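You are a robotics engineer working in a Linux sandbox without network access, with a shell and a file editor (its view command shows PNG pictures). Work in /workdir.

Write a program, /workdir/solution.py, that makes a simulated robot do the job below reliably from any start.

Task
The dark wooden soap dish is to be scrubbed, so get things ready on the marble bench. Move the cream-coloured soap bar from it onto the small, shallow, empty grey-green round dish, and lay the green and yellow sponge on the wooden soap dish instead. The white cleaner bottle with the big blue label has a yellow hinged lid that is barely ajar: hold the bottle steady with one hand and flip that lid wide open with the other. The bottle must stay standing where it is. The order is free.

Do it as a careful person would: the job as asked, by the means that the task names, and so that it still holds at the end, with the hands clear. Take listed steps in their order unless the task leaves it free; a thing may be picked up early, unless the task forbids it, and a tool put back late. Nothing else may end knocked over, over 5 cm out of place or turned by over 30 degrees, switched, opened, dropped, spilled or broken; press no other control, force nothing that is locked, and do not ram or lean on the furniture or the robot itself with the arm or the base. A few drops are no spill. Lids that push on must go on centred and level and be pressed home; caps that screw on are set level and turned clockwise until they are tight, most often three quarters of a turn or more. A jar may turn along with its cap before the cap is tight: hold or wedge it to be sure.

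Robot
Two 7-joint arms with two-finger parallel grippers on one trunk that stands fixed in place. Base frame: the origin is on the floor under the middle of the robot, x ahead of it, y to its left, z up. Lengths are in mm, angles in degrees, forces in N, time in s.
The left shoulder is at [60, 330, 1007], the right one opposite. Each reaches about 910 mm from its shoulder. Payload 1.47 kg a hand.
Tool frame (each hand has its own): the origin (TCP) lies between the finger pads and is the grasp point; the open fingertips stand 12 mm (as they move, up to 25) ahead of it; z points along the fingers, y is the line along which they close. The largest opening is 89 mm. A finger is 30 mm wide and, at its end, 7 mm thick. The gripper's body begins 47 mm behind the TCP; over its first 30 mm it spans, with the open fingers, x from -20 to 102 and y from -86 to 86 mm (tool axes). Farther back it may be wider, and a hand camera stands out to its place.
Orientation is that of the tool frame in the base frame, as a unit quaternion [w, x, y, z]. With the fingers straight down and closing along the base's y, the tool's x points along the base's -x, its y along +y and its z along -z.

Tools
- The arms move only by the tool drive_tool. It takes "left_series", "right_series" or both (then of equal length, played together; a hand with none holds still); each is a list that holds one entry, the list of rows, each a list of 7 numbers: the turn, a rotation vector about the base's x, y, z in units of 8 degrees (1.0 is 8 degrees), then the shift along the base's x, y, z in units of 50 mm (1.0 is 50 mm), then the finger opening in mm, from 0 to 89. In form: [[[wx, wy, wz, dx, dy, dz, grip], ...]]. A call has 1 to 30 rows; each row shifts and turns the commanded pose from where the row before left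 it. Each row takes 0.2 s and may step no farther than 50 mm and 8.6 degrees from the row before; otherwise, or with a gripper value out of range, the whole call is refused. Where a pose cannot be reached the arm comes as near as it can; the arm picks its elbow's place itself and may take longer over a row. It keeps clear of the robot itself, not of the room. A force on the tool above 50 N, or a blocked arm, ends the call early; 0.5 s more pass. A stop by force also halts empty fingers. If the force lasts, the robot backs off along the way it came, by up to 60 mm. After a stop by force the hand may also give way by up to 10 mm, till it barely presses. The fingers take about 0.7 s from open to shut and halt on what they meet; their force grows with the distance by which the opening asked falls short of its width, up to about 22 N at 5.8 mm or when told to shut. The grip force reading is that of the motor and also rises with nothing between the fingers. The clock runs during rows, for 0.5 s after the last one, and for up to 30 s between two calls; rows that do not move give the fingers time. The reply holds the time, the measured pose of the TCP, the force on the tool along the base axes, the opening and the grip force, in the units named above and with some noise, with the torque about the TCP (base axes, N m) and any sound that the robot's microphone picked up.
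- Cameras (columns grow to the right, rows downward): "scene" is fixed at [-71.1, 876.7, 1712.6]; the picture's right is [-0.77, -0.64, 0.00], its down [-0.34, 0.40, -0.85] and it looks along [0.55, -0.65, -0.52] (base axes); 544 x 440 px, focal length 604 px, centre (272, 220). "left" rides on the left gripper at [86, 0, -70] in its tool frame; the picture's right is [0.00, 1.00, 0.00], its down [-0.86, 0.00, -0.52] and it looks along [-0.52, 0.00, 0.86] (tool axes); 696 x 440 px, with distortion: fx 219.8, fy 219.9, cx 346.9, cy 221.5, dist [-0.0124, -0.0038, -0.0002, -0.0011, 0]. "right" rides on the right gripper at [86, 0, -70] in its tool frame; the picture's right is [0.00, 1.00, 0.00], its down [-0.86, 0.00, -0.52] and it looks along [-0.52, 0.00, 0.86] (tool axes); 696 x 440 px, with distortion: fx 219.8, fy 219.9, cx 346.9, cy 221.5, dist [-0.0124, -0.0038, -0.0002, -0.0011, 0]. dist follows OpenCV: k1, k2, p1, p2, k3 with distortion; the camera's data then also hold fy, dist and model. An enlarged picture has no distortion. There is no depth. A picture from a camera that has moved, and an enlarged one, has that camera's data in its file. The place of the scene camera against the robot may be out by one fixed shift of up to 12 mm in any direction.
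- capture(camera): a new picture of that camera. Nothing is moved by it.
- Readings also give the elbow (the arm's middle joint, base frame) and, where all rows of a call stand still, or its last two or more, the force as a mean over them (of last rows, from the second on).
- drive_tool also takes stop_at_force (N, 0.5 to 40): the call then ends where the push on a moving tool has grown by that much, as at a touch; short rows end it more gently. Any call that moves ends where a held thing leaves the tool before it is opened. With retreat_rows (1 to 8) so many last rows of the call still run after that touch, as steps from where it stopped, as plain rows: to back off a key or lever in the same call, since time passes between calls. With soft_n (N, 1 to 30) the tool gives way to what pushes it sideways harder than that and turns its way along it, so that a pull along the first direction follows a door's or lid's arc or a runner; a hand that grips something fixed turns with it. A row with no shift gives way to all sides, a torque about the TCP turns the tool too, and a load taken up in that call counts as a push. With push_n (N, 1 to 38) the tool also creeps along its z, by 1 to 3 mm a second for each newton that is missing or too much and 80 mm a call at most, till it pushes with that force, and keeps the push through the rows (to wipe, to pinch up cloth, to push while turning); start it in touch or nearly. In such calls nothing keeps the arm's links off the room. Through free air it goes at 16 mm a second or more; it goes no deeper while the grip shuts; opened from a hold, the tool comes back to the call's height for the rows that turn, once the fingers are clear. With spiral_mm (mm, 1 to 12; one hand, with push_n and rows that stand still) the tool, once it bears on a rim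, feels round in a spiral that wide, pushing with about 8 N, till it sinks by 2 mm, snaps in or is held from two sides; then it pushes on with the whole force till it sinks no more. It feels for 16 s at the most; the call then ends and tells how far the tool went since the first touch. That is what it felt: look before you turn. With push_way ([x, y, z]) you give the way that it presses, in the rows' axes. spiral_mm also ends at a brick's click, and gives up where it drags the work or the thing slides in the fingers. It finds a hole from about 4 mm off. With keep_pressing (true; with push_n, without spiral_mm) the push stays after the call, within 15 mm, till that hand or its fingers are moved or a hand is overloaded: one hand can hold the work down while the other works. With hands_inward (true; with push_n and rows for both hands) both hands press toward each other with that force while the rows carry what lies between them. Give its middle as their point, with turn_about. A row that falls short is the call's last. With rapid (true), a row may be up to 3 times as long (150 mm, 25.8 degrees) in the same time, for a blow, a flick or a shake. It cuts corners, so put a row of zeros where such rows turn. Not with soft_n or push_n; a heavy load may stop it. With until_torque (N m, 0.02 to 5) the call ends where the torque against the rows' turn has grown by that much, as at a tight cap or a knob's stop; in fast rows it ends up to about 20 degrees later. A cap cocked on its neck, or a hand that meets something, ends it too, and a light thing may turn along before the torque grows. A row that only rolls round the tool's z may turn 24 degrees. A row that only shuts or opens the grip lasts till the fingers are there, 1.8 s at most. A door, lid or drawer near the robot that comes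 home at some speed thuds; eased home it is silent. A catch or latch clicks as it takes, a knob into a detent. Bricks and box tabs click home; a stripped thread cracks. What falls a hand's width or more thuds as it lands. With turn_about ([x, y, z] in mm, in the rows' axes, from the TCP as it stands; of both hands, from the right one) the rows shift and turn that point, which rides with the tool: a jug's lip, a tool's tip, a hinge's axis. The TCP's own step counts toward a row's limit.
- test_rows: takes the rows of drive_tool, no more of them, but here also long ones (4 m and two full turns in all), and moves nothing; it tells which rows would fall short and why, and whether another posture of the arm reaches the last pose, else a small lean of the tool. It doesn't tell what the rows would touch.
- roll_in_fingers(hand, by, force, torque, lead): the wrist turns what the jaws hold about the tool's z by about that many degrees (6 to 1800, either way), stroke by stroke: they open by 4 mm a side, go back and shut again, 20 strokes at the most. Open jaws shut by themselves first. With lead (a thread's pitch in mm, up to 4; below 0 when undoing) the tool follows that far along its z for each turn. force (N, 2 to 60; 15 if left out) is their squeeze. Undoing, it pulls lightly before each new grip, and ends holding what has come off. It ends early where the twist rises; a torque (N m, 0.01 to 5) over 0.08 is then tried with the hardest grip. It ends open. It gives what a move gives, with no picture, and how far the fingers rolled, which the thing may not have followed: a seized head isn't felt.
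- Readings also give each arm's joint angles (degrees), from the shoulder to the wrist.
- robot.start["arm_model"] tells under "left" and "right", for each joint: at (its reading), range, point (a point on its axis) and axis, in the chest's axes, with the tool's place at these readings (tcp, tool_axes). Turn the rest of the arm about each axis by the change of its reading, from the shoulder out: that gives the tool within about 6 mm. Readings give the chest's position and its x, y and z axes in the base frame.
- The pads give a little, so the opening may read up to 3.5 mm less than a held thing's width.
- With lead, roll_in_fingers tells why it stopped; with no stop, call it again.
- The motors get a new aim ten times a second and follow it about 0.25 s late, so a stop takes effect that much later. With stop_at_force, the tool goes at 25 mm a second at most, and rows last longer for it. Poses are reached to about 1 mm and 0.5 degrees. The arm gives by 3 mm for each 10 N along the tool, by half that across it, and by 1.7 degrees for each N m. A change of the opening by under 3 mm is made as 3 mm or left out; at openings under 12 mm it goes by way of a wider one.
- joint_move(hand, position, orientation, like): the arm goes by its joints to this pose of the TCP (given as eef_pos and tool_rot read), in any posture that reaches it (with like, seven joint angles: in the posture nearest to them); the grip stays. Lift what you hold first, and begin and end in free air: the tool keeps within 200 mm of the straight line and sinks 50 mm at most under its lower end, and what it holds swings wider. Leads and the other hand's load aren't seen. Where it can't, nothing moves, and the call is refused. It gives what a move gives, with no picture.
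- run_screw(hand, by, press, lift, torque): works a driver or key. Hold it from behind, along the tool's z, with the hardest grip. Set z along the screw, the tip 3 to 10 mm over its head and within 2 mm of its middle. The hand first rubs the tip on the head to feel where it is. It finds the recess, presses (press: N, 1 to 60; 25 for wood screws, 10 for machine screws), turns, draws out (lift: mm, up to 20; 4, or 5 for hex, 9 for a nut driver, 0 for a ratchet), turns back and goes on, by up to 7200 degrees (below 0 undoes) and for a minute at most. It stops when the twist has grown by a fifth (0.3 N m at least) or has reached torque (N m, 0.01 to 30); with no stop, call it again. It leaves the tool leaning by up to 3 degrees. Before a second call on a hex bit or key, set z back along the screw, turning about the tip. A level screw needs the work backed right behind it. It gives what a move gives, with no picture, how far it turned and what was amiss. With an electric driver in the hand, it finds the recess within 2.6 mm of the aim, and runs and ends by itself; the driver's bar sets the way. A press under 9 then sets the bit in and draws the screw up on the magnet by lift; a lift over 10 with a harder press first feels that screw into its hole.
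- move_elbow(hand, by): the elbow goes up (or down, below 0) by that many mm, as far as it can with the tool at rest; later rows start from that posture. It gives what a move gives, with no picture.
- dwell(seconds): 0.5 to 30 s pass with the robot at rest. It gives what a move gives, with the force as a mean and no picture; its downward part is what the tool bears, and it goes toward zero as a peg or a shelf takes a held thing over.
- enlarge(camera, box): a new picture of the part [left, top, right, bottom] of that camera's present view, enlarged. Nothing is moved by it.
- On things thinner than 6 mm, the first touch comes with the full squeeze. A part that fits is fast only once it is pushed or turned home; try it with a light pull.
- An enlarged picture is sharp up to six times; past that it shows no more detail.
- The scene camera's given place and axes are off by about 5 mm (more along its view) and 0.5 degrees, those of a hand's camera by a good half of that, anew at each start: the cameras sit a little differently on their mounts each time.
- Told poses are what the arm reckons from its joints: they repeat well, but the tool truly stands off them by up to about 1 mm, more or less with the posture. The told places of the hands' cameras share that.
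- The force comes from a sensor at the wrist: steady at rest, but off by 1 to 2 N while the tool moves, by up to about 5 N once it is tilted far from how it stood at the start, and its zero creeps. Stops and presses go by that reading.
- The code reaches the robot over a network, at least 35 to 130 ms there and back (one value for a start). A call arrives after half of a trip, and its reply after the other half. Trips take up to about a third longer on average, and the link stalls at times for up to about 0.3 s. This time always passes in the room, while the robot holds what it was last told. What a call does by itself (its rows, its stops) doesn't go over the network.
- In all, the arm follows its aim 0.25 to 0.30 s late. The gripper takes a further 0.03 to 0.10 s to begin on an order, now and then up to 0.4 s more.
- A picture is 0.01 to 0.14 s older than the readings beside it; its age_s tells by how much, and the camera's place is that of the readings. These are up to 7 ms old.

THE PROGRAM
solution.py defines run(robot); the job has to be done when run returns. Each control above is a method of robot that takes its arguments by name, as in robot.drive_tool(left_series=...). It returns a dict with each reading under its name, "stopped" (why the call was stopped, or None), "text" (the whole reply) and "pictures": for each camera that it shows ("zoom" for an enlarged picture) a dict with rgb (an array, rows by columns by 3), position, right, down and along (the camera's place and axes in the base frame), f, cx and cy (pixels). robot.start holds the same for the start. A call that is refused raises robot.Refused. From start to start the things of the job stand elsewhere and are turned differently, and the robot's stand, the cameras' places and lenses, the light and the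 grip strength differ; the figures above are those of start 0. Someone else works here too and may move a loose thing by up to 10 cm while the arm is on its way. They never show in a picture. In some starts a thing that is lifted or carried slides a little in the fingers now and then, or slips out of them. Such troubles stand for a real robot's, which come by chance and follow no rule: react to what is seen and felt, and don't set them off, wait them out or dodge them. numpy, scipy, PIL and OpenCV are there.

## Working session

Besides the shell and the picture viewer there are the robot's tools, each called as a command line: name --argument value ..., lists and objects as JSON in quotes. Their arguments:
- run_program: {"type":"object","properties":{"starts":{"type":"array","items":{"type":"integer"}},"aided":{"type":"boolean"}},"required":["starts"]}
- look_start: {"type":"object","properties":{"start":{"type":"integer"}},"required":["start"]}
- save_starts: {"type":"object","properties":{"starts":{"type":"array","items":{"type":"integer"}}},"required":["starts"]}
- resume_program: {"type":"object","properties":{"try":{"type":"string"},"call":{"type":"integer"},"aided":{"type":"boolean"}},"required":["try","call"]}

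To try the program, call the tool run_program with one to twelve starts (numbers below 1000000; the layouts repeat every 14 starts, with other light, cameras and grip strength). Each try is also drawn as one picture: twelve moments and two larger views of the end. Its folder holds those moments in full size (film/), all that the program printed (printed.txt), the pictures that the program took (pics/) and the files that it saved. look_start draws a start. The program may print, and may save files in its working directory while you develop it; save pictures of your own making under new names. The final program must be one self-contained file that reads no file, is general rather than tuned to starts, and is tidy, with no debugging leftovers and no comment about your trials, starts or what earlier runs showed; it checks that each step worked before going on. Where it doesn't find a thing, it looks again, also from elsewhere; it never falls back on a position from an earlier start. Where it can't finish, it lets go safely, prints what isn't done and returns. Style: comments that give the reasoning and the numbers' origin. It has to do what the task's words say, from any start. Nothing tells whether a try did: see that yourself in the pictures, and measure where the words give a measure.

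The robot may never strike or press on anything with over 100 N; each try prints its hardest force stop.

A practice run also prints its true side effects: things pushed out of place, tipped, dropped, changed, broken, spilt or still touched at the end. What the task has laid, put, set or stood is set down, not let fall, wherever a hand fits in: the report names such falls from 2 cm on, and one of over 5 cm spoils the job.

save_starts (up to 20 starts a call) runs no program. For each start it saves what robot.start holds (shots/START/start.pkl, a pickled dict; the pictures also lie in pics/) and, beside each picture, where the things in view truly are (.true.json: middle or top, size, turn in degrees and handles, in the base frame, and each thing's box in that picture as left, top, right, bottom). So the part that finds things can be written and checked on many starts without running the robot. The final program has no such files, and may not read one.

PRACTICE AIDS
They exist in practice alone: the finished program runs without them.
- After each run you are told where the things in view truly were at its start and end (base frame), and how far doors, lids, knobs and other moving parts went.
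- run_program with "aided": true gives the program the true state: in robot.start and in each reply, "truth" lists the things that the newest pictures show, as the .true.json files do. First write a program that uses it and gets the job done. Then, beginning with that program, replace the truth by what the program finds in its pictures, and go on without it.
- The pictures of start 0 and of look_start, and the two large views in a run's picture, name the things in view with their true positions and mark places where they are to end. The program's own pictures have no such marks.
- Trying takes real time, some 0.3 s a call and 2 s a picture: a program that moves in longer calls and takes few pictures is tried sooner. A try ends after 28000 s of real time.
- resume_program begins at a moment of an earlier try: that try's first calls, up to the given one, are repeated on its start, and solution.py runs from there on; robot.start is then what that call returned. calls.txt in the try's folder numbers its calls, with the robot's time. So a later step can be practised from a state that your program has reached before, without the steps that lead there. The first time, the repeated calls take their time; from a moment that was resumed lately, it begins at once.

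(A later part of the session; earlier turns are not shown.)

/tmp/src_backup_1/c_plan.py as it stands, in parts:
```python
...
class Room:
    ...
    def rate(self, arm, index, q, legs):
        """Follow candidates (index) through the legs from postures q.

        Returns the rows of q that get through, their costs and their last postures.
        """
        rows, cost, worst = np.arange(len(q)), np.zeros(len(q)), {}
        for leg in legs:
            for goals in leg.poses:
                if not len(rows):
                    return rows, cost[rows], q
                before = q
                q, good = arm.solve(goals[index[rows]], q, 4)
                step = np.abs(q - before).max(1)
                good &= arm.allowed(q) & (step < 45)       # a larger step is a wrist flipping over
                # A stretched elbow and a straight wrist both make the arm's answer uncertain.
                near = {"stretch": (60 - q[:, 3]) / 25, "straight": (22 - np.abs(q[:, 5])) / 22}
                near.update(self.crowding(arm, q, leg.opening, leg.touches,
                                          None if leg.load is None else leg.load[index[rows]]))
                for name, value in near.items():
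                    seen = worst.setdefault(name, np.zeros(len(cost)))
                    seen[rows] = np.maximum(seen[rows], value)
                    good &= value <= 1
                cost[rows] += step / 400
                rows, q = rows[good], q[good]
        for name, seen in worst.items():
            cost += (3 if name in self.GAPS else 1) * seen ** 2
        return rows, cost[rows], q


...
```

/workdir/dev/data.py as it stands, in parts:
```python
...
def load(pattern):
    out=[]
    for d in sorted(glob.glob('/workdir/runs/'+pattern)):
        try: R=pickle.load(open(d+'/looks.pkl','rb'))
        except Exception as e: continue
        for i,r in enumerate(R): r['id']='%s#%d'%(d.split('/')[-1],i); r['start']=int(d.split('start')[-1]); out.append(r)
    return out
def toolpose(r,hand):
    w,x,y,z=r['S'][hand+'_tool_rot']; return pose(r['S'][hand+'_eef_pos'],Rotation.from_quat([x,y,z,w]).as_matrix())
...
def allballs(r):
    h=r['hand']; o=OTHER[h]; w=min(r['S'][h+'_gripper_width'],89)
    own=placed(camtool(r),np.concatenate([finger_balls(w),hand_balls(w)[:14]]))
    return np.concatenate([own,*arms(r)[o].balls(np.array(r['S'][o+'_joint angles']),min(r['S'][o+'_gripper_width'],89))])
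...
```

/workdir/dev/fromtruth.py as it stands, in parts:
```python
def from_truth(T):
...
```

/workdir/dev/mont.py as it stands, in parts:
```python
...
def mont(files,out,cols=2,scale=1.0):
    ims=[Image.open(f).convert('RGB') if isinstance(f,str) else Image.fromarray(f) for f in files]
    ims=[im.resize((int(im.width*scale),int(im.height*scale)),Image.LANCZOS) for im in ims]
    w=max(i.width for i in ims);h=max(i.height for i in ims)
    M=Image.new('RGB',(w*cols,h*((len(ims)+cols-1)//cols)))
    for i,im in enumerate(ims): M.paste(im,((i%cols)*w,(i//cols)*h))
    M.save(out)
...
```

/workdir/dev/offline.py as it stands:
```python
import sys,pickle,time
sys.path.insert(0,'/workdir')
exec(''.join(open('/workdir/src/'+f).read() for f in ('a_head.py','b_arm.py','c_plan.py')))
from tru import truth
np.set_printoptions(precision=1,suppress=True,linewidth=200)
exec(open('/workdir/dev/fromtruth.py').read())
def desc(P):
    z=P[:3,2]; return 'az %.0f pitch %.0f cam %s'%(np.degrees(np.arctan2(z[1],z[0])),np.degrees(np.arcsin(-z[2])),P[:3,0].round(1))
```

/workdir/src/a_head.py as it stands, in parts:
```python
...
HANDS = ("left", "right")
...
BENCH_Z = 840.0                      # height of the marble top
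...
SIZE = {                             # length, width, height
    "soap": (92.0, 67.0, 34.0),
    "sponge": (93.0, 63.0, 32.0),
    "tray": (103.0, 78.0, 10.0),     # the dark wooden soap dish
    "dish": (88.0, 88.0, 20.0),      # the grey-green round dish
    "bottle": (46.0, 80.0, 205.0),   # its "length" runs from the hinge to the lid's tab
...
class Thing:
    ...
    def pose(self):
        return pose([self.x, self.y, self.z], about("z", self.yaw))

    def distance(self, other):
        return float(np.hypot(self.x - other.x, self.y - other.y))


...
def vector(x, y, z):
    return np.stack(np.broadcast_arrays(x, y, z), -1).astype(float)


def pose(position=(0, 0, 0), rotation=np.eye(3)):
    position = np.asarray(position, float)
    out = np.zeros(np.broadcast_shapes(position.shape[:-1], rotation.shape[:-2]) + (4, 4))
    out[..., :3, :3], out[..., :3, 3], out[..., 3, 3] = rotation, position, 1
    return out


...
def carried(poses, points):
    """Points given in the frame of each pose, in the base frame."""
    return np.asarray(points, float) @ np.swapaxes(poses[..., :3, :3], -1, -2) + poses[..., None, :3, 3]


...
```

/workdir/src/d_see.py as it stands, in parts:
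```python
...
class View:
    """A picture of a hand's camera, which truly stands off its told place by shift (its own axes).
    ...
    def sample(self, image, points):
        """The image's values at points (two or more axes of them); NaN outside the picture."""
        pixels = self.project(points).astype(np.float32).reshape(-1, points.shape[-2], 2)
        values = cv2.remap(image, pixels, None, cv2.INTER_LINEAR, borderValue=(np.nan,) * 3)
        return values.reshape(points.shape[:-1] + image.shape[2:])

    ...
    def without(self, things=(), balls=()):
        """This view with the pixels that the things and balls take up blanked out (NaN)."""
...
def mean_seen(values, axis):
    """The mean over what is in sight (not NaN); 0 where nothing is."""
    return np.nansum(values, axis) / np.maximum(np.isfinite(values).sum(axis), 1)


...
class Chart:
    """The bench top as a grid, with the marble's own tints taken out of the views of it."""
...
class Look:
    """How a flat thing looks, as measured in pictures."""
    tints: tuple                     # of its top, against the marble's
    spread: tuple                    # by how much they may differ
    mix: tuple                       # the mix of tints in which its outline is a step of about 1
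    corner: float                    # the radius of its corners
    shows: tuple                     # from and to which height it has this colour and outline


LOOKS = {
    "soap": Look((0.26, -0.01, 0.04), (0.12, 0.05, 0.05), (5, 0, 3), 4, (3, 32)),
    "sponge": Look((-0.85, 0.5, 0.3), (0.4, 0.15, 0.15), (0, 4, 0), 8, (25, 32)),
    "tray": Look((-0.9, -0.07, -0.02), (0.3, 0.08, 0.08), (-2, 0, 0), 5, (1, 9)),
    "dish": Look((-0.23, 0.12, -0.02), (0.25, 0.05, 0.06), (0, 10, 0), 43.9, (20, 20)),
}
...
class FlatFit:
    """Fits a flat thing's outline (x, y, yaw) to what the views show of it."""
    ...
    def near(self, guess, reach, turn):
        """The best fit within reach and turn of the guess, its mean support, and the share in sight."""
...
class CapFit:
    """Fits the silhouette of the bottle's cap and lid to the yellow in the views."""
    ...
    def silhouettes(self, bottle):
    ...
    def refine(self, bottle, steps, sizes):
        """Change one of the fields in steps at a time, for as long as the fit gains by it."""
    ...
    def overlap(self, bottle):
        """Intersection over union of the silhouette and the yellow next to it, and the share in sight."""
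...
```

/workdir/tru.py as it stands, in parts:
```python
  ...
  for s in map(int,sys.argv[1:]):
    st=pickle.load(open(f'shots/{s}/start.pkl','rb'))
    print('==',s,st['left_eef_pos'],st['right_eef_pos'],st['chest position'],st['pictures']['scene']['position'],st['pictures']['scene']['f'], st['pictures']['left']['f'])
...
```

```bash
cd /workdir && cat > /tmp/s3.py <<'E'
import pickle,numpy as np
np.set_printoptions(precision=2,suppress=True,linewidth=200)
res=pickle.load(open('/tmp/res.pkl','rb'))
for n,a in res.items():
    if n=='bottle': continue
    ids=sorted({x[0] for x in a}); best=[max([x for x in a if x[0]==i],key=lambda x:x[3]*x[4]) for i in ids]
    b=best
    print(n,len(b),'err',np.percentile([x[1] for x in b],[50,90,100]),'dz',np.percentile([abs(x[2]) for x in b],[50,100]),'col',np.percentile([x[3] for x in b],[0,10,50,100]),'q',np.percentile([x[4] for x in b],[0,10,50,100]),'sh',np.percentile([x[5] for x in b],[0,50,100]),'prod',np.percentile([x[3]*x[4] for x in b],[0,10,90,100]))
    far=[x for x in a if x[1]>70]
    if far: print('    far prod',np.percentile([x[3]*x[4] for x in far],[50,90,100]),sorted(far,key=lambda x:-x[3]*x[4])[:2])
    if 'cov' not in n: print('    worst',[(x[0],np.round(x[1:6],2)) for x in sorted(b,key=lambda x:-x[1])[:3]])
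E
python /tmp/s3.py
```

```text
sponge 61 err [1.58 3.2  4.  ] dz [2. 5.] col [0.78 0.83 0.9  0.96] q [0.82 0.83 0.86 0.91] sh [0.5 1.  1. ] prod [0.65 0.69 0.82 0.87]
    worst [('015_start7#0', array([4.  , 2.  , 0.85, 0.87, 1.  ])), ('012_start2#22', array([ 3.91, -3.  ,  0.93,  0.87,  1.  ])), ('015_start6#12', array([3.61, 2.  , 0.83, 0.83, 1.  ]))]
soap 61 err [ 1.8   3.   13.46] dz [ 0. 18.] col [0.35 0.88 0.96 0.99] q [0.79 0.84 0.88 0.95] sh [0.5 1.  1. ] prod [0.31 0.77 0.9  0.92]
    far prod [0.26 0.29 0.3 ] [('015_start1#0', 582.8970749626386, 15.0, np.float64(0.4138252508541769), np.float64(0.7323744972450935), np.float64(0.5), False), ('015_start4#22', 496.04258889736474, 0.0, np.float64(0.5671774311499163), np.float64(0.528047574162398), np.float64(0.7291666666666666), False)]
    worst [('015_start11#12', array([ 13.46, -18.  ,   0.99,   0.91,   0.5 ])), ('015_start11#24', array([ 13.2 , -18.  ,   0.99,   0.9 ,   0.5 ])), ('015_start11#39', array([ 13.2 , -18.  ,   0.99,   0.91,   0.5 ]))]
dish 14 err [3.2  4.52 5.22] dz [0. 0.] col [0.96 0.97 0.98 0.99] q [0.64 0.69 0.73 0.78] sh [0.5 1.  1. ] prod [0.62 0.67 0.74 0.77]
    far prod [0.15 0.19 0.23] [('012_start2#0', 393.4285195559671, 0.0, np.float64(0.6614506525441635), np.float64(0.3545483634451019), np.float64(0.8541666666666666), False), ('015_start8#0', 400.1812089541437, 0.0, np.float64(0.4859351179570206), np.float64(0.4317966082929515), np.float64(0.6666666666666666), False)]
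    worst [('015_start12#0', array([5.22, 0.  , 0.97, 0.64, 1.  ])), ('015_start7#0', array([4.74, 0.  , 0.98, 0.72, 1.  ])), ('014_start0#0', array([4.  , 0.  , 0.98, 0.69, 0.92]))]
tray-cov 40 err [363.1  905.55 910.59] dz [0. 0.] col [0.24 0.26 0.29 0.77] q [0.25 0.52 0.63 0.7 ] sh [0.23 0.81 1.  ] prod [0.16 0.17 0.35 0.38]
    far prod [0.16 0.2  0.38] [('015_start3#0', 905.4971010445037, 0.0, np.float64(0.7000635561864239), np.float64(0.5490472224794133), np.float64(0.625), False), ('015_start10#0', 907.0729022520736, 0.0, np.float64(0.6592341060480795), np.float64(0.5796448767261737), np.float64(0.5208333333333334), False)]
dish-cov 47 err [396.99 440.4  445.2 ] dz [0. 0.] col [0.2  0.26 0.48 0.69] q [0.28 0.33 0.37 0.58] sh [0.62 0.79 1.  ] prod [0.09 0.13 0.22 0.23]
    far prod [0.13 0.19 0.23] [('015_start8#12', 399.0792527806977, 0.0, np.float64(0.5238422413995443), np.float64(0.4386246485490629), np.float64(0.7083333333333334), False), ('015_start8#22', 400.1812089541437, 0.0, np.float64(0.5253415676680478), np.float64(0.4322021299477494), np.float64(0.6875), False)]
tray 21 err [1.   3.04 3.64] dz [0. 0.] col [0.76 0.77 0.78 0.95] q [0.93 0.93 0.95 0.97] sh [0.67 1.   1.  ] prod [0.71 0.72 0.83 0.91]
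    far prod [0.17 0.35 0.4 ] [('015_start3#12', 904.9647783201289, 0.0, np.float64(0.7325828395599178), np.float64(0.5429372707958529), np.float64(0.625), False), ('015_start3#22', 904.9809390257897, 0.0, np.float64(0.6991417245431382), np.float64(0.5487106270889144), np.float64(0.6041666666666666), False)]
    worst [('015_start12#22', array([3.64, 0.  , 0.77, 0.93, 1.  ])), ('015_start7#12', array([3.64, 0.  , 0.76, 0.97, 1.  ])), ('015_start12#12', array([3.04, 0.  , 0.77, 0.93, 1.  ]))]
```

```bash
cd /workdir && cat > /tmp/s4.py <<'E'
exec(open('dev/offline.py').read()); exec(open('dev/data.py').read()); exec(open('src/d_see.py').read())
from dev.mont import mont
res=pickle.load(open('/tmp/res.pkl','rb')); print([(x[0],round(x[3],2),round(x[4],2)) for x in res['soap'] if x[1]<15 and x[3]<.8 and x[4]>.7])
D=load('01[245]_*'); cal=pickle.load(open('dev/cal.pkl','rb'))
Z=[r for r in D if r['tag']=='survey']; P=[(a,b) for a,b in zip(Z[::2],Z[1::2]) if a['id'].endswith('#0')]
np.set_printoptions(precision=2)
for low,R in ((20,44),(14,44),(8,44),(4,44),(14,45),(8,45),(8,43)):
    SIZE['dish']=(2*R,2*R,20); LOOKS['dish'].corner=R-.1; LOOKS['dish'].shows=(low,20); E=[];Q=[]
    for a,b in P:
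        T=from_truth(b['T']); V=[View(r['pic'],cal.get((r['start'],r['hand']),np.zeros(3))).without([T['bottle'],T['soap']]) for r in (a,b)]
        f,q,sh=FlatFit('dish',V).near(T['dish'],12,0); E.append((f.x-T['dish'].x,f.y-T['dish'].y)); Q.append(q)
    E=np.array(E); print(low,R,E.mean(0),E.std(0),np.hypot(*E.T).max(),np.min(Q),np.mean(Q))
ims=[]
for a,b in zip(Z[::2],Z[1::2]):
    if a['id'] in('015_start1#0','015_start4#22') or any(x[0]==a['id'] and x[1]<15 and x[3]<.5 and x[4]>.7 for x in res['soap']): ims+=[a['pic']['rgb'],b['pic']['rgb']]; print(a['id'])
mont(ims[:8],'/tmp/m.png',2,1.1)
E
python /tmp/s4.py
```

```text
[('015_start10#0', np.float64(0.35), np.float64(0.91)), ('015_start7#0', np.float64(0.79), np.float64(0.95))]
20 44 [-1.93  1.46] [1.25 1.96] 5.385164807134504 0.6330016349351008 0.7156751335026642
14 44 [-1.25  1.18] [1.33 1.68] 4.527692569068709 0.6444020963554805 0.7264597893772434
8 44 [-0.07  0.39] [1.36 1.77] 5.0 0.6286009847716119 0.7019762600034601
4 44 [0.18 0.29] [1.19 1.6 ] 4.031128874149275 0.5970873859668094 0.6721706103003692
14 45 [-1.36  1.36] [1.36 1.8 ] 5.220153254455275 0.6289619789950028 0.7098700232383509
8 45 [-0.68  0.68] [1.28 1.57] 4.527692569068709 0.603336911870328 0.6720632589762141
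8 43 [0.43 0.36] [1.08 1.68] 4.031128874149275 0.6511306149689994 0.7210481828875783
015_start1#0
015_start10#0
015_start4#22
```

View /tmp/m.png

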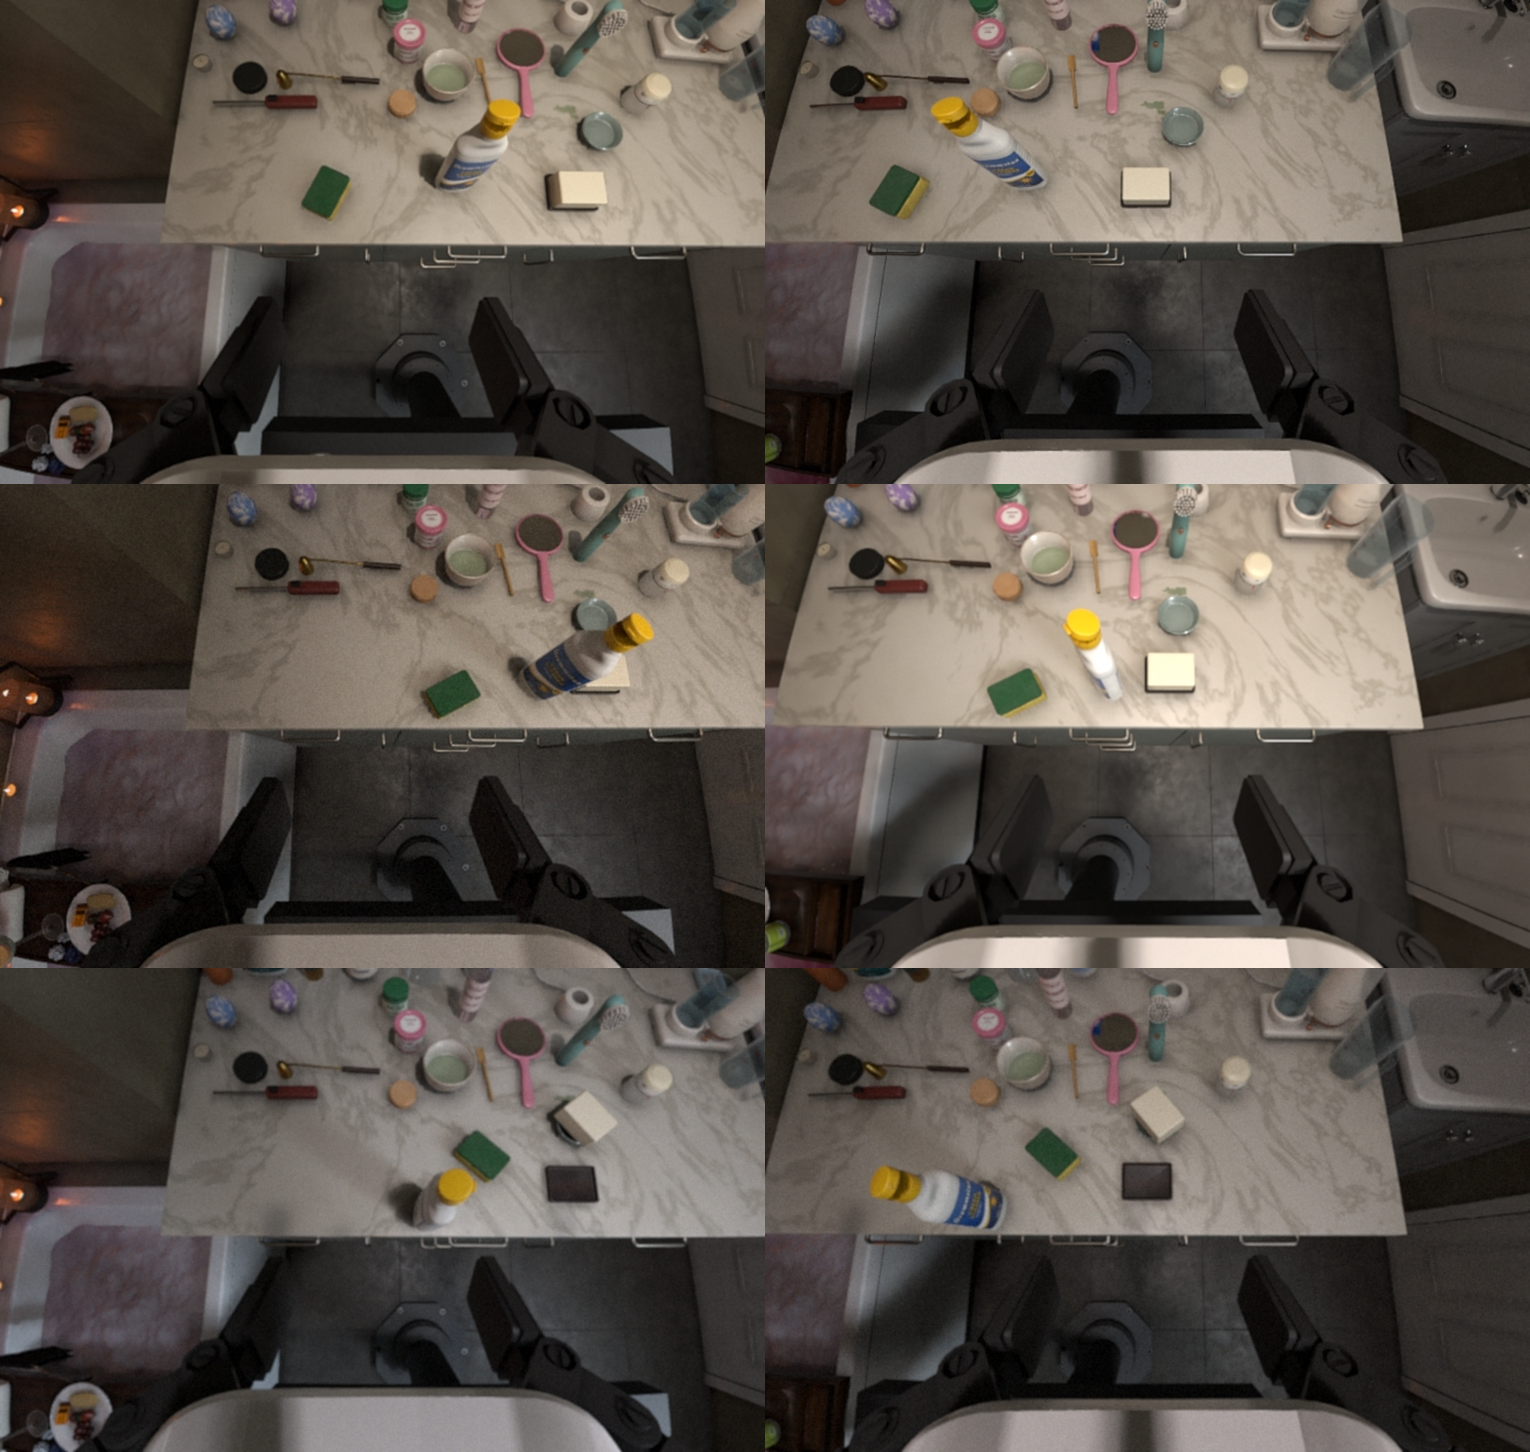

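```bash
cd /workdir && sed -i 's/"dish": Look((-0.23, 0.12, -0.02), (0.25, 0.05, 0.06), (0, 10, 0), 43.9, (20, 20))/"dish": Look((-0.23, 0.12, -0.02), (0.25, 0.05, 0.06), (0, 14, 0), 43.4, (8, 20))/; s/"soap": Look((0.26, -0.01, 0.04), (0.12, 0.05, 0.05)/"soap": Look((0.26, 0, 0.04), (0.12, 0.08, 0.07)/' src/d_see.py && sed -i 's/"dish": (88.0, 88.0, 20.0),/"dish": (87.0, 87.0, 20.0),/' src/a_head.py && cat > /tmp/s5.py <<'E'
exec(open('dev/offline.py').read()); exec(open('dev/data.py').read()); exec(open('src/d_see.py').read())
from dev.mont import mont
D=load('01[245]_*'); cal=pickle.load(open('dev/cal.pkl','rb'))
Z=[r for r in D if r['tag']=='survey']; P=[(a,b) for a,b in zip(Z[::2],Z[1::2]) if a['id'].endswith('#0')]; ims=[]
def heights(c,things):
    levels=np.arange(5,220,10.); pts=vector(c.x,c.y,BENCH_Z+levels[:,None,None]); votes=[]
    for v in c.views:
        b,gr,gb=np.moveaxis(v.without(things).tints,-1,0)
        f=np.sqrt((np.maximum(b/.17,-b/.45))**2+(gr/.09)**2+(gb/.12)**2)
        f=cv2.morphologyEx((f>1).astype('uint8'),cv2.MORPH_CLOSE,cv2.getStructuringElement(cv2.MORPH_ELLIPSE,(9,9)))+0*b
        votes.append(v.sample(f.astype('float32'),pts))
    occ=mean_seen(np.array(votes),0)>.7
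    occ=ndimage.binary_closing(np.concatenate([occ[:1]|True]*3+[occ]),np.ones((3,1,1)))[3:]
    return np.logical_and.accumulate(occ).sum(0)*10.
for a,b in P:
    if a['start'] not in (0,1,2,3,4,6,8,10): continue
    T=from_truth(b['T'])
    V=[View(r['pic'],cal.get((r['start'],r['hand']),np.zeros(3))).without([],allballs(r)) for r in (a,b)]
    c=Chart(V); t0=time.time(); H=heights(c,T.values()); print(time.time()-t0)
    im=cv2.applyColorMap((H*255/160).clip(0,255).astype('uint8'),cv2.COLORMAP_TURBO)[...,::-1].copy()
    for t in T.values():
        l,w,_=SIZE[t.name]; p=carried(t.pose,[(l/2,w/2,0),(-l/2,w/2,0),(-l/2,-w/2,0),(l/2,-w/2,0)])
        cv2.polylines(im,[np.int32(np.c_[(p[:,1]+640)/4,(p[:,0]-c.front)/4])],True,(255,255,255))
    ims.append(im[::-1,::-1])
mont(ims,'/tmp/m.png',2,2.8)
E
python /tmp/s5.py
```

```text
0.12693333625793457
0.08466529846191406
0.08829283714294434
0.07764911651611328
0.08535981178283691
0.08387565612792969
0.08527731895446777
0.08762145042419434
```

View /tmp/m.png

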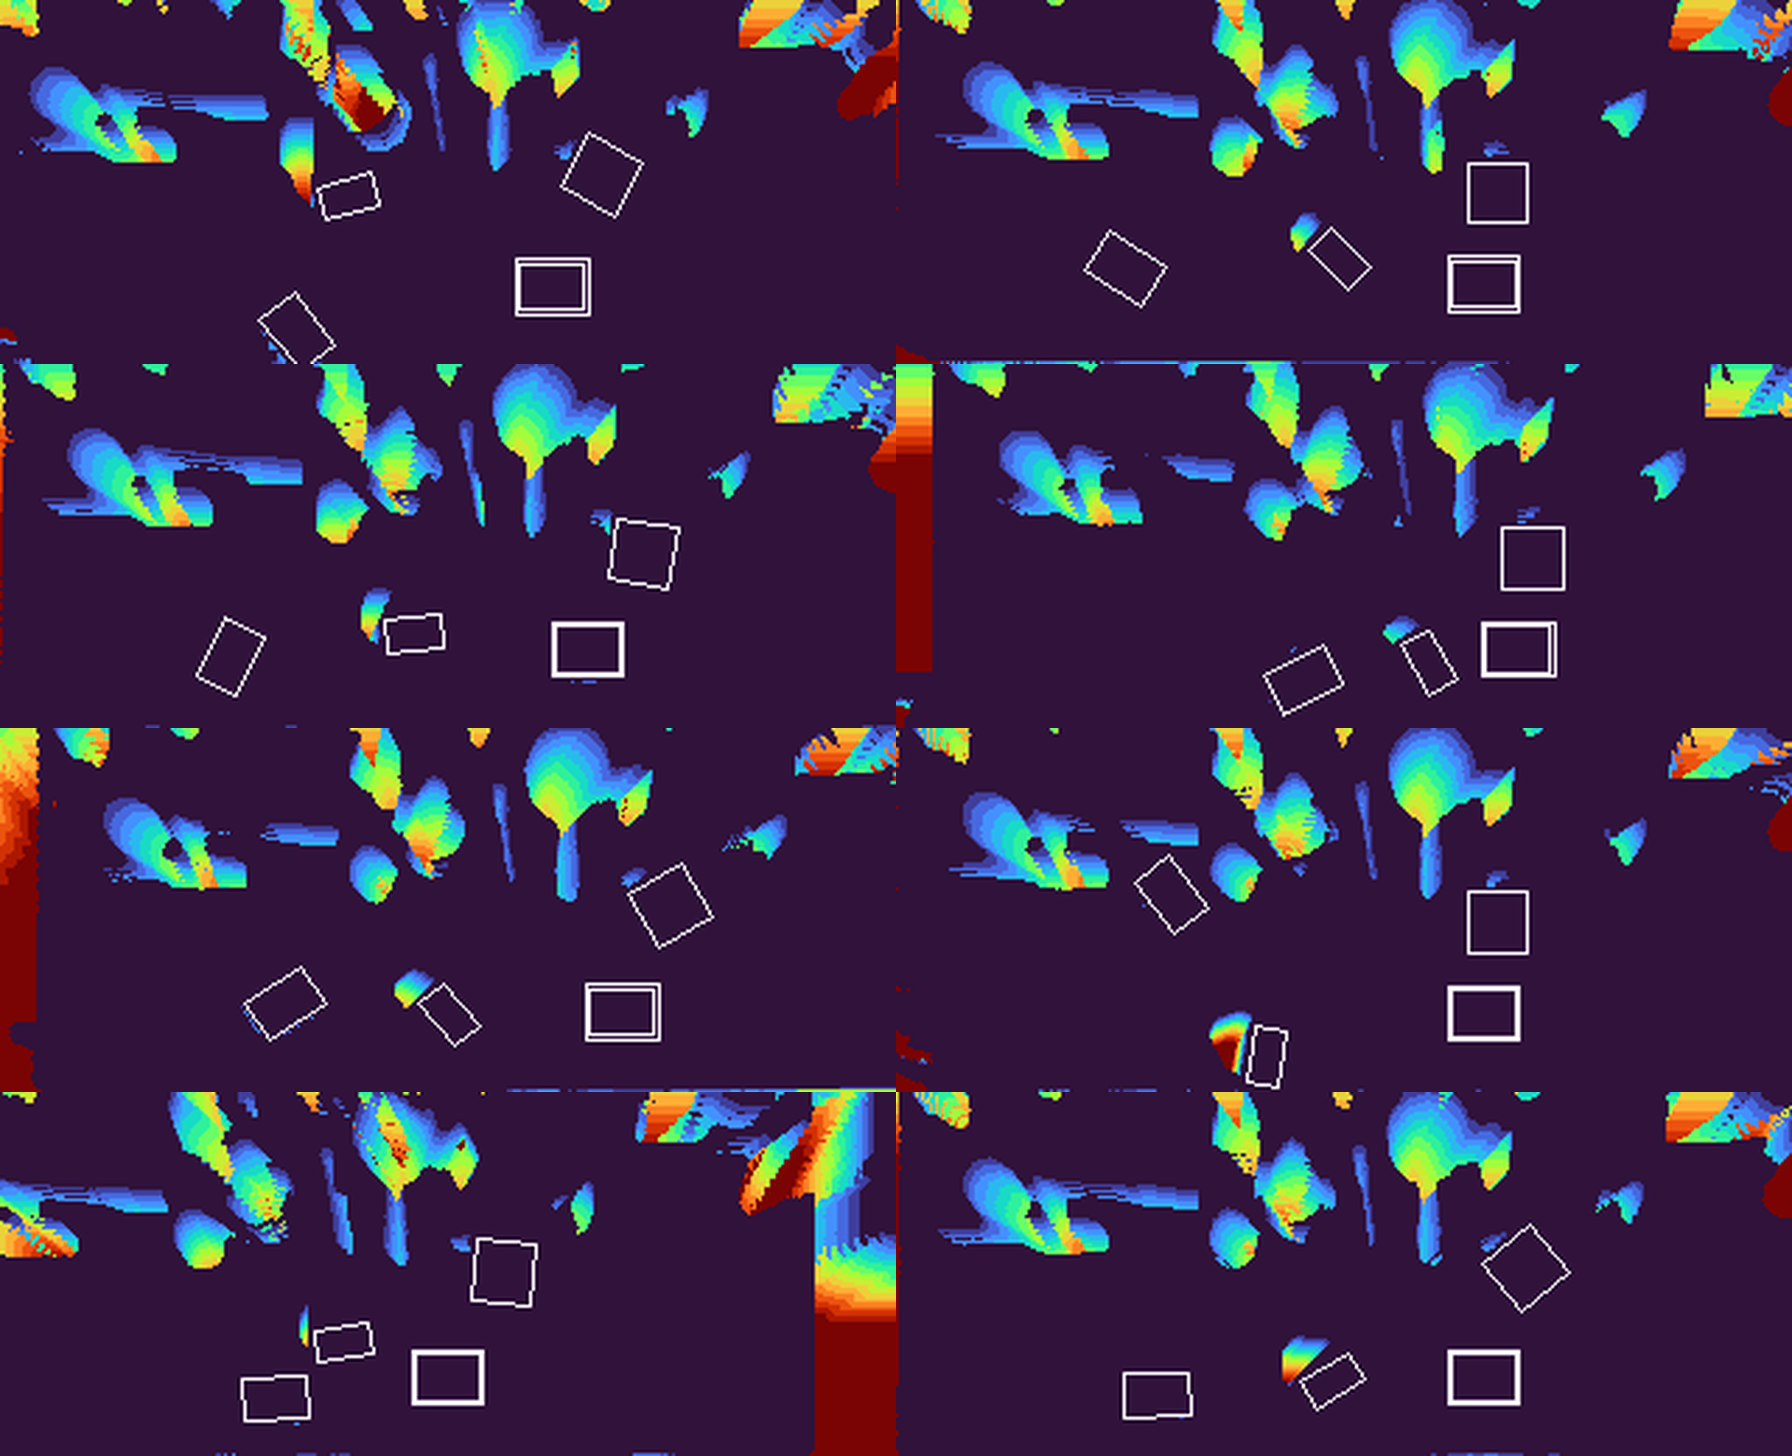

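```bash
cd /workdir && cat > /tmp/s6.py <<'E'
exec(open('dev/offline.py').read()); exec(open('dev/data.py').read()); exec(open('src/d_see.py').read())
D=load('01[245]_*'); cal=pickle.load(open('dev/cal.pkl','rb'))
Z=[r for r in D if r['tag']=='survey']; P=list(zip(Z[::2],Z[1::2])); res={}; rng=np.random.default_rng(0)
for a,b in P:
    T=from_truth(b['T'])
    if T['sponge'].z<800: continue
    V=[View(r['pic'],cal.get((r['start'],r['hand']),np.zeros(3))).without([T[k] for k in('bottle','soap','sponge')],allballs(r)) for r in (a,b)]
    for n in('dish','tray'):
        for k in('soap','sponge'):
            on=T[k].distance(T[n])<30
            if not on and T[k].distance(T[n])<110: continue
            f,q,sh=FlatFit(n,V).near(replace(T[k],name=n,z=840),36,90 if n=='tray' else 0)
            res.setdefault((n,k,on),[]).append((f.distance(T[n]),q,sh,f.distance(T[k])))
np.set_printoptions(precision=2)
for k,a in res.items():
    a=np.array(a); print(k,len(a),*[np.percentile(a[:,i],[0,10,50,90,100]) for i in range(4)])
E
python /tmp/s6.py
```

```text
('dish', 'soap', False) 14 [133.61 135.3  168.96 198.25 206.04] [0.4  0.41 0.44 0.46 0.47] [0.08 0.08 0.16 0.2  0.23] [ 2.69  8.36 14.23 15.99 18.25]
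('dish', 'sponge', False) 61 [133.09 153.62 360.69 573.83 626.2 ] [0.   0.32 0.43 0.49 0.65] [0.   0.04 0.15 0.25 0.5 ] [ 2.69  7.28 14.08 20.88 43.2 ]
('tray', 'soap', True) 14 [3.2  3.91 4.59 5.08 6.96] [0.71 0.77 0.84 0.9  0.94] [0.35 0.35 0.38 0.43 0.48] [3.2  3.91 4.59 5.08 6.96]
('tray', 'sponge', False) 35 [195.36 248.22 394.64 510.9  529.56] [0.33 0.39 0.51 0.74 0.77] [0.02 0.06 0.12 0.35 0.52] [ 0.    2.52  7.   13.2  28.66]
('dish', 'soap', True) 47 [ 0.5   1.3   5.   14.65 21.21] [0.54 0.6  0.7  0.79 0.82] [0.1  0.12 0.21 0.24 0.33] [ 0.5   1.55  4.61 14.65 20.52]
('tray', 'soap', False) 47 [134.28 136.11 170.18 206.87 211.45] [0.55 0.65 0.71 0.77 0.82] [0.21 0.23 0.35 0.38 0.42] [ 2.24  3.61  5.83 21.26 26.39]
('tray', 'sponge', True) 26 [ 1.58  3.72  5.56 15.11 18.12] [0.47 0.6  0.84 0.95 0.96] [0.33 0.38 0.38 0.5  0.62] [ 2.55  3.72  5.16 15.64 19.53]
```

```bash
cd /workdir && cat > /tmp/y.py <<'E'
exec(open('dev/offline.py').read()); exec(open('dev/data.py').read()); exec(open('src/d_see.py').read())
from dev.mont import mont
D=load('01[245]_*'); cal=pickle.load(open('dev/cal.pkl','rb')); ims=[]
for s in (0,5):
  R=[r for r in D if r['start']==s and r['hand']=='left']
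  for r in R[::6]:
    p=r['pic']; C=pose(p['position'],np.array([p['right'],p['down'],p['along']]).T); M=np.linalg.inv(toolpose(r,'left'))@C
    print(s,'tool frame',M[:3,3]-[86,0,-70],'base',toolpose(r,'left')[:3,:3]@(M[:3,3]-[86,0,-70]))
for r in D:
    t=from_truth(r['T'])['bottle']
    if t.lid<140 or r['tag'] not in('surveyzoom','look') : continue
    v=View(r['pic'],cal.get((r['start'],r['hand']),np.zeros(3)))
    c=CapFit(t,[v]); f=c.refine(t,{'x':1,'y':1},(2,1)); q=c.overlap(f)[0]
    if q<.85:
        print(r['id'],round(q,2)); _,sc,co,im=c.windows[0]
        a=cv2.warpAffine(r['pic']['rgb'],np.c_[np.eye(2)*sc,-co],(170,170)); b=np.dstack([127+100*im,127+100*im,255*next(c.silhouettes(f))[0]]).astype('uint8')
        ims+=[a[20:150,20:150],b[20:150,20:150]]
mont(ims,'/tmp/m.png',6,2.2)
E
python /tmp/y.py
```

```text
0 tool frame [-0.4  0.  -0.4] base [-0.5 -0.   0. ]
0 tool frame [0.3 0.4 0.1] base [-0.5  0.  -0.1]
0 tool frame [-0.  0. -0.] base [-0.  0.  0.]
0 tool frame [-0.2 -0.2 -0.4] base [-0.4  0.2  0.2]
5 tool frame [ 0.4 -0.5  0. ] base [0.3 0.5 0.2]
5 tool frame [ 0.1 -0.5  0.2] base [ 0.2  0.5 -0.1]
5 tool frame [ 0.5 -0.3 -0.5] base [ 0.6  0.4 -0.1]
5 tool frame [ 0.3 -0.3 -0.1] base [0.2 0.3 0.2]
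012_start2#37 0.77
012_start2#40 0.53
015_start10#51 0.76
015_start12#51 0.73
015_start4#52 0.52
015_start6#41 0.76
015_start9#48 0.58
```

View /tmp/m.png

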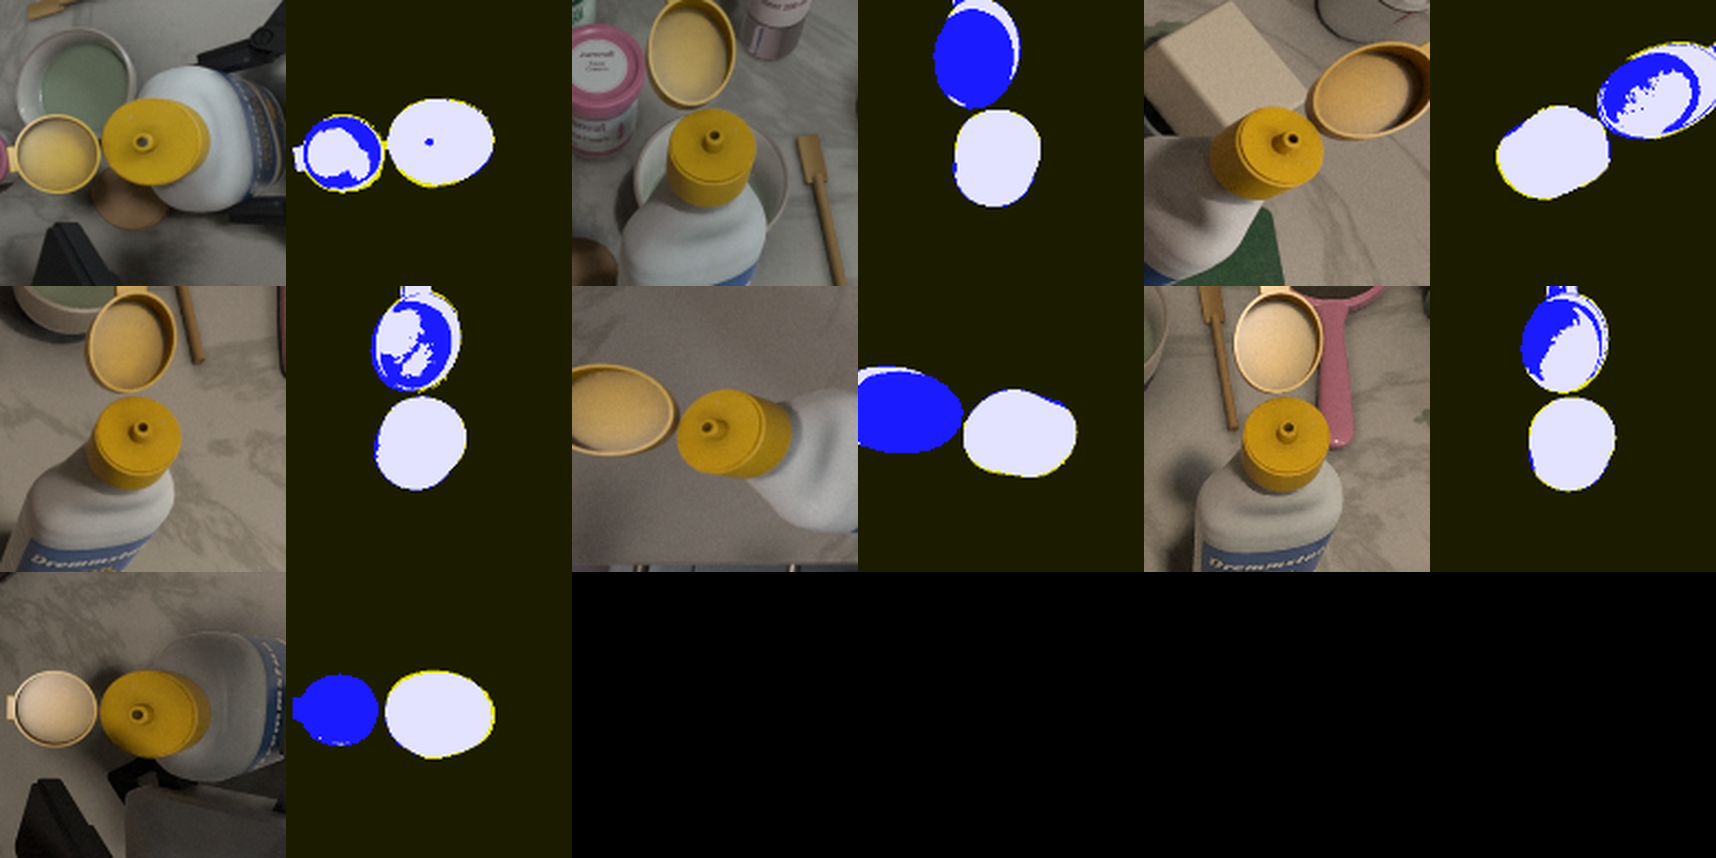

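```bash
cd /workdir && cat > /tmp/y2.py <<'E'
exec(open('dev/offline.py').read()); exec(open('dev/data.py').read()); exec(open('src/d_see.py').read())
for s in range(6):
    st=pickle.load(open(f'shots/{s}/start.pkl','rb')); o=[]
    for h in HANDS:
        p=st['pictures'][h]; C=pose(p['position'],np.array([p['right'],p['down'],p['along']]).T); M=np.linalg.inv(toolpose({'S':st},h))@C; o.append(M[:3,3])
    print(s,o)
D=load('01[245]_*'); cal=pickle.load(open('dev/cal.pkl','rb')); I=[];O=[]
for r in D:
    t=from_truth(r['T'])['bottle']
    if r['name']!='bottle' and r['tag']!='surveyzoom' or r['tag']=='flipping': continue
    if r['tag']=='look' and t.lid<140: continue
    v=View(r['pic'],cal.get((r['start'],r['hand']),np.zeros(3)))
    c=CapFit(t,[v]); f=c.refine(t,{'x':1,'y':1},(2,1)); _,sc,co,im=c.windows[0]; m=next(c.silhouettes(f))[0]
    T=cv2.warpAffine(v.tints,np.c_[np.eye(2)*sc,-co],(170,170),borderValue=(np.nan,)*3)
    red=T[...,0]+(T[...,2]-2*T[...,1])/3
    deep=(T[...,2]>.9)&(T[...,1]<0)&(T[...,1]>-.75)&m
    T=np.dstack([T,red-np.median(red[deep])])
    i=T[ndimage.binary_erosion(m,iterations=2)]; o=T[~ndimage.binary_dilation(m,iterations=3)]
    I.append(i[i[:,2]<.8][::3]); O.append(o[np.isfinite(o[:,0])][::9])
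I=np.concatenate(I);O=np.concatenate(O); print(len(I),len(O))
def h(A,i,j,ri,rj): 
    H=np.histogram2d(A[:,j],A[:,i],bins=100,range=[rj,ri])[0]; return (np.log1p(H)*45).clip(0,255)[::-1]
ims=[]
for i,j,ri,rj in ((2,1,(-.2,1),(-.8,.2)),(2,3,(-.2,1),(-1,1))):
    im=cv2.resize(np.dstack([h(I,i,j,ri,rj),h(O,i,j,ri,rj),h(O,i,j,ri,rj)]).astype('uint8'),(720,600),interpolation=0)
    for x in np.arange(0,1,.2): cv2.putText(im,'%.1f'%x,(int((x+.2)/1.2*720),590),0,.5,(255,255,0)); cv2.line(im,(int((x+.2)/1.2*720),0),(int((x+.2)/1.2*720),600),(90,90,0))
    for y in np.arange(rj[0],rj[1],.2): k=int(600-(y-rj[0])/(rj[1]-rj[0])*600); cv2.putText(im,'%.1f'%y,(0,k),0,.5,(255,255,0)); cv2.line(im,(0,k),(720,k),(90,90,0))
    ims.append(im)
from dev.mont import mont
mont(ims,'/tmp/m.png',2,1)
E
python /tmp/y2.py
```

```text
0 [array([ 86.8,   0.2, -70. ]), array([ 87.4,  -0.7, -70.4])]
1 [array([ 86.6,  -0.5, -69.8]), array([ 86.2,  -1.3, -70.7])]
2 [array([ 86.4,   0. , -70. ]), array([ 87.1,  -0.5, -70.3])]
3 [array([ 86.3,   0.5, -69.8]), array([ 86.7,   1.1, -70.5])]
4 [array([ 86.8,   0. , -69.5]), array([ 87.4,   0.3, -70.4])]
5 [array([ 86.1,   0.6, -69.8]), array([ 86.8,   0.8, -70.5])]
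6810 432550
```

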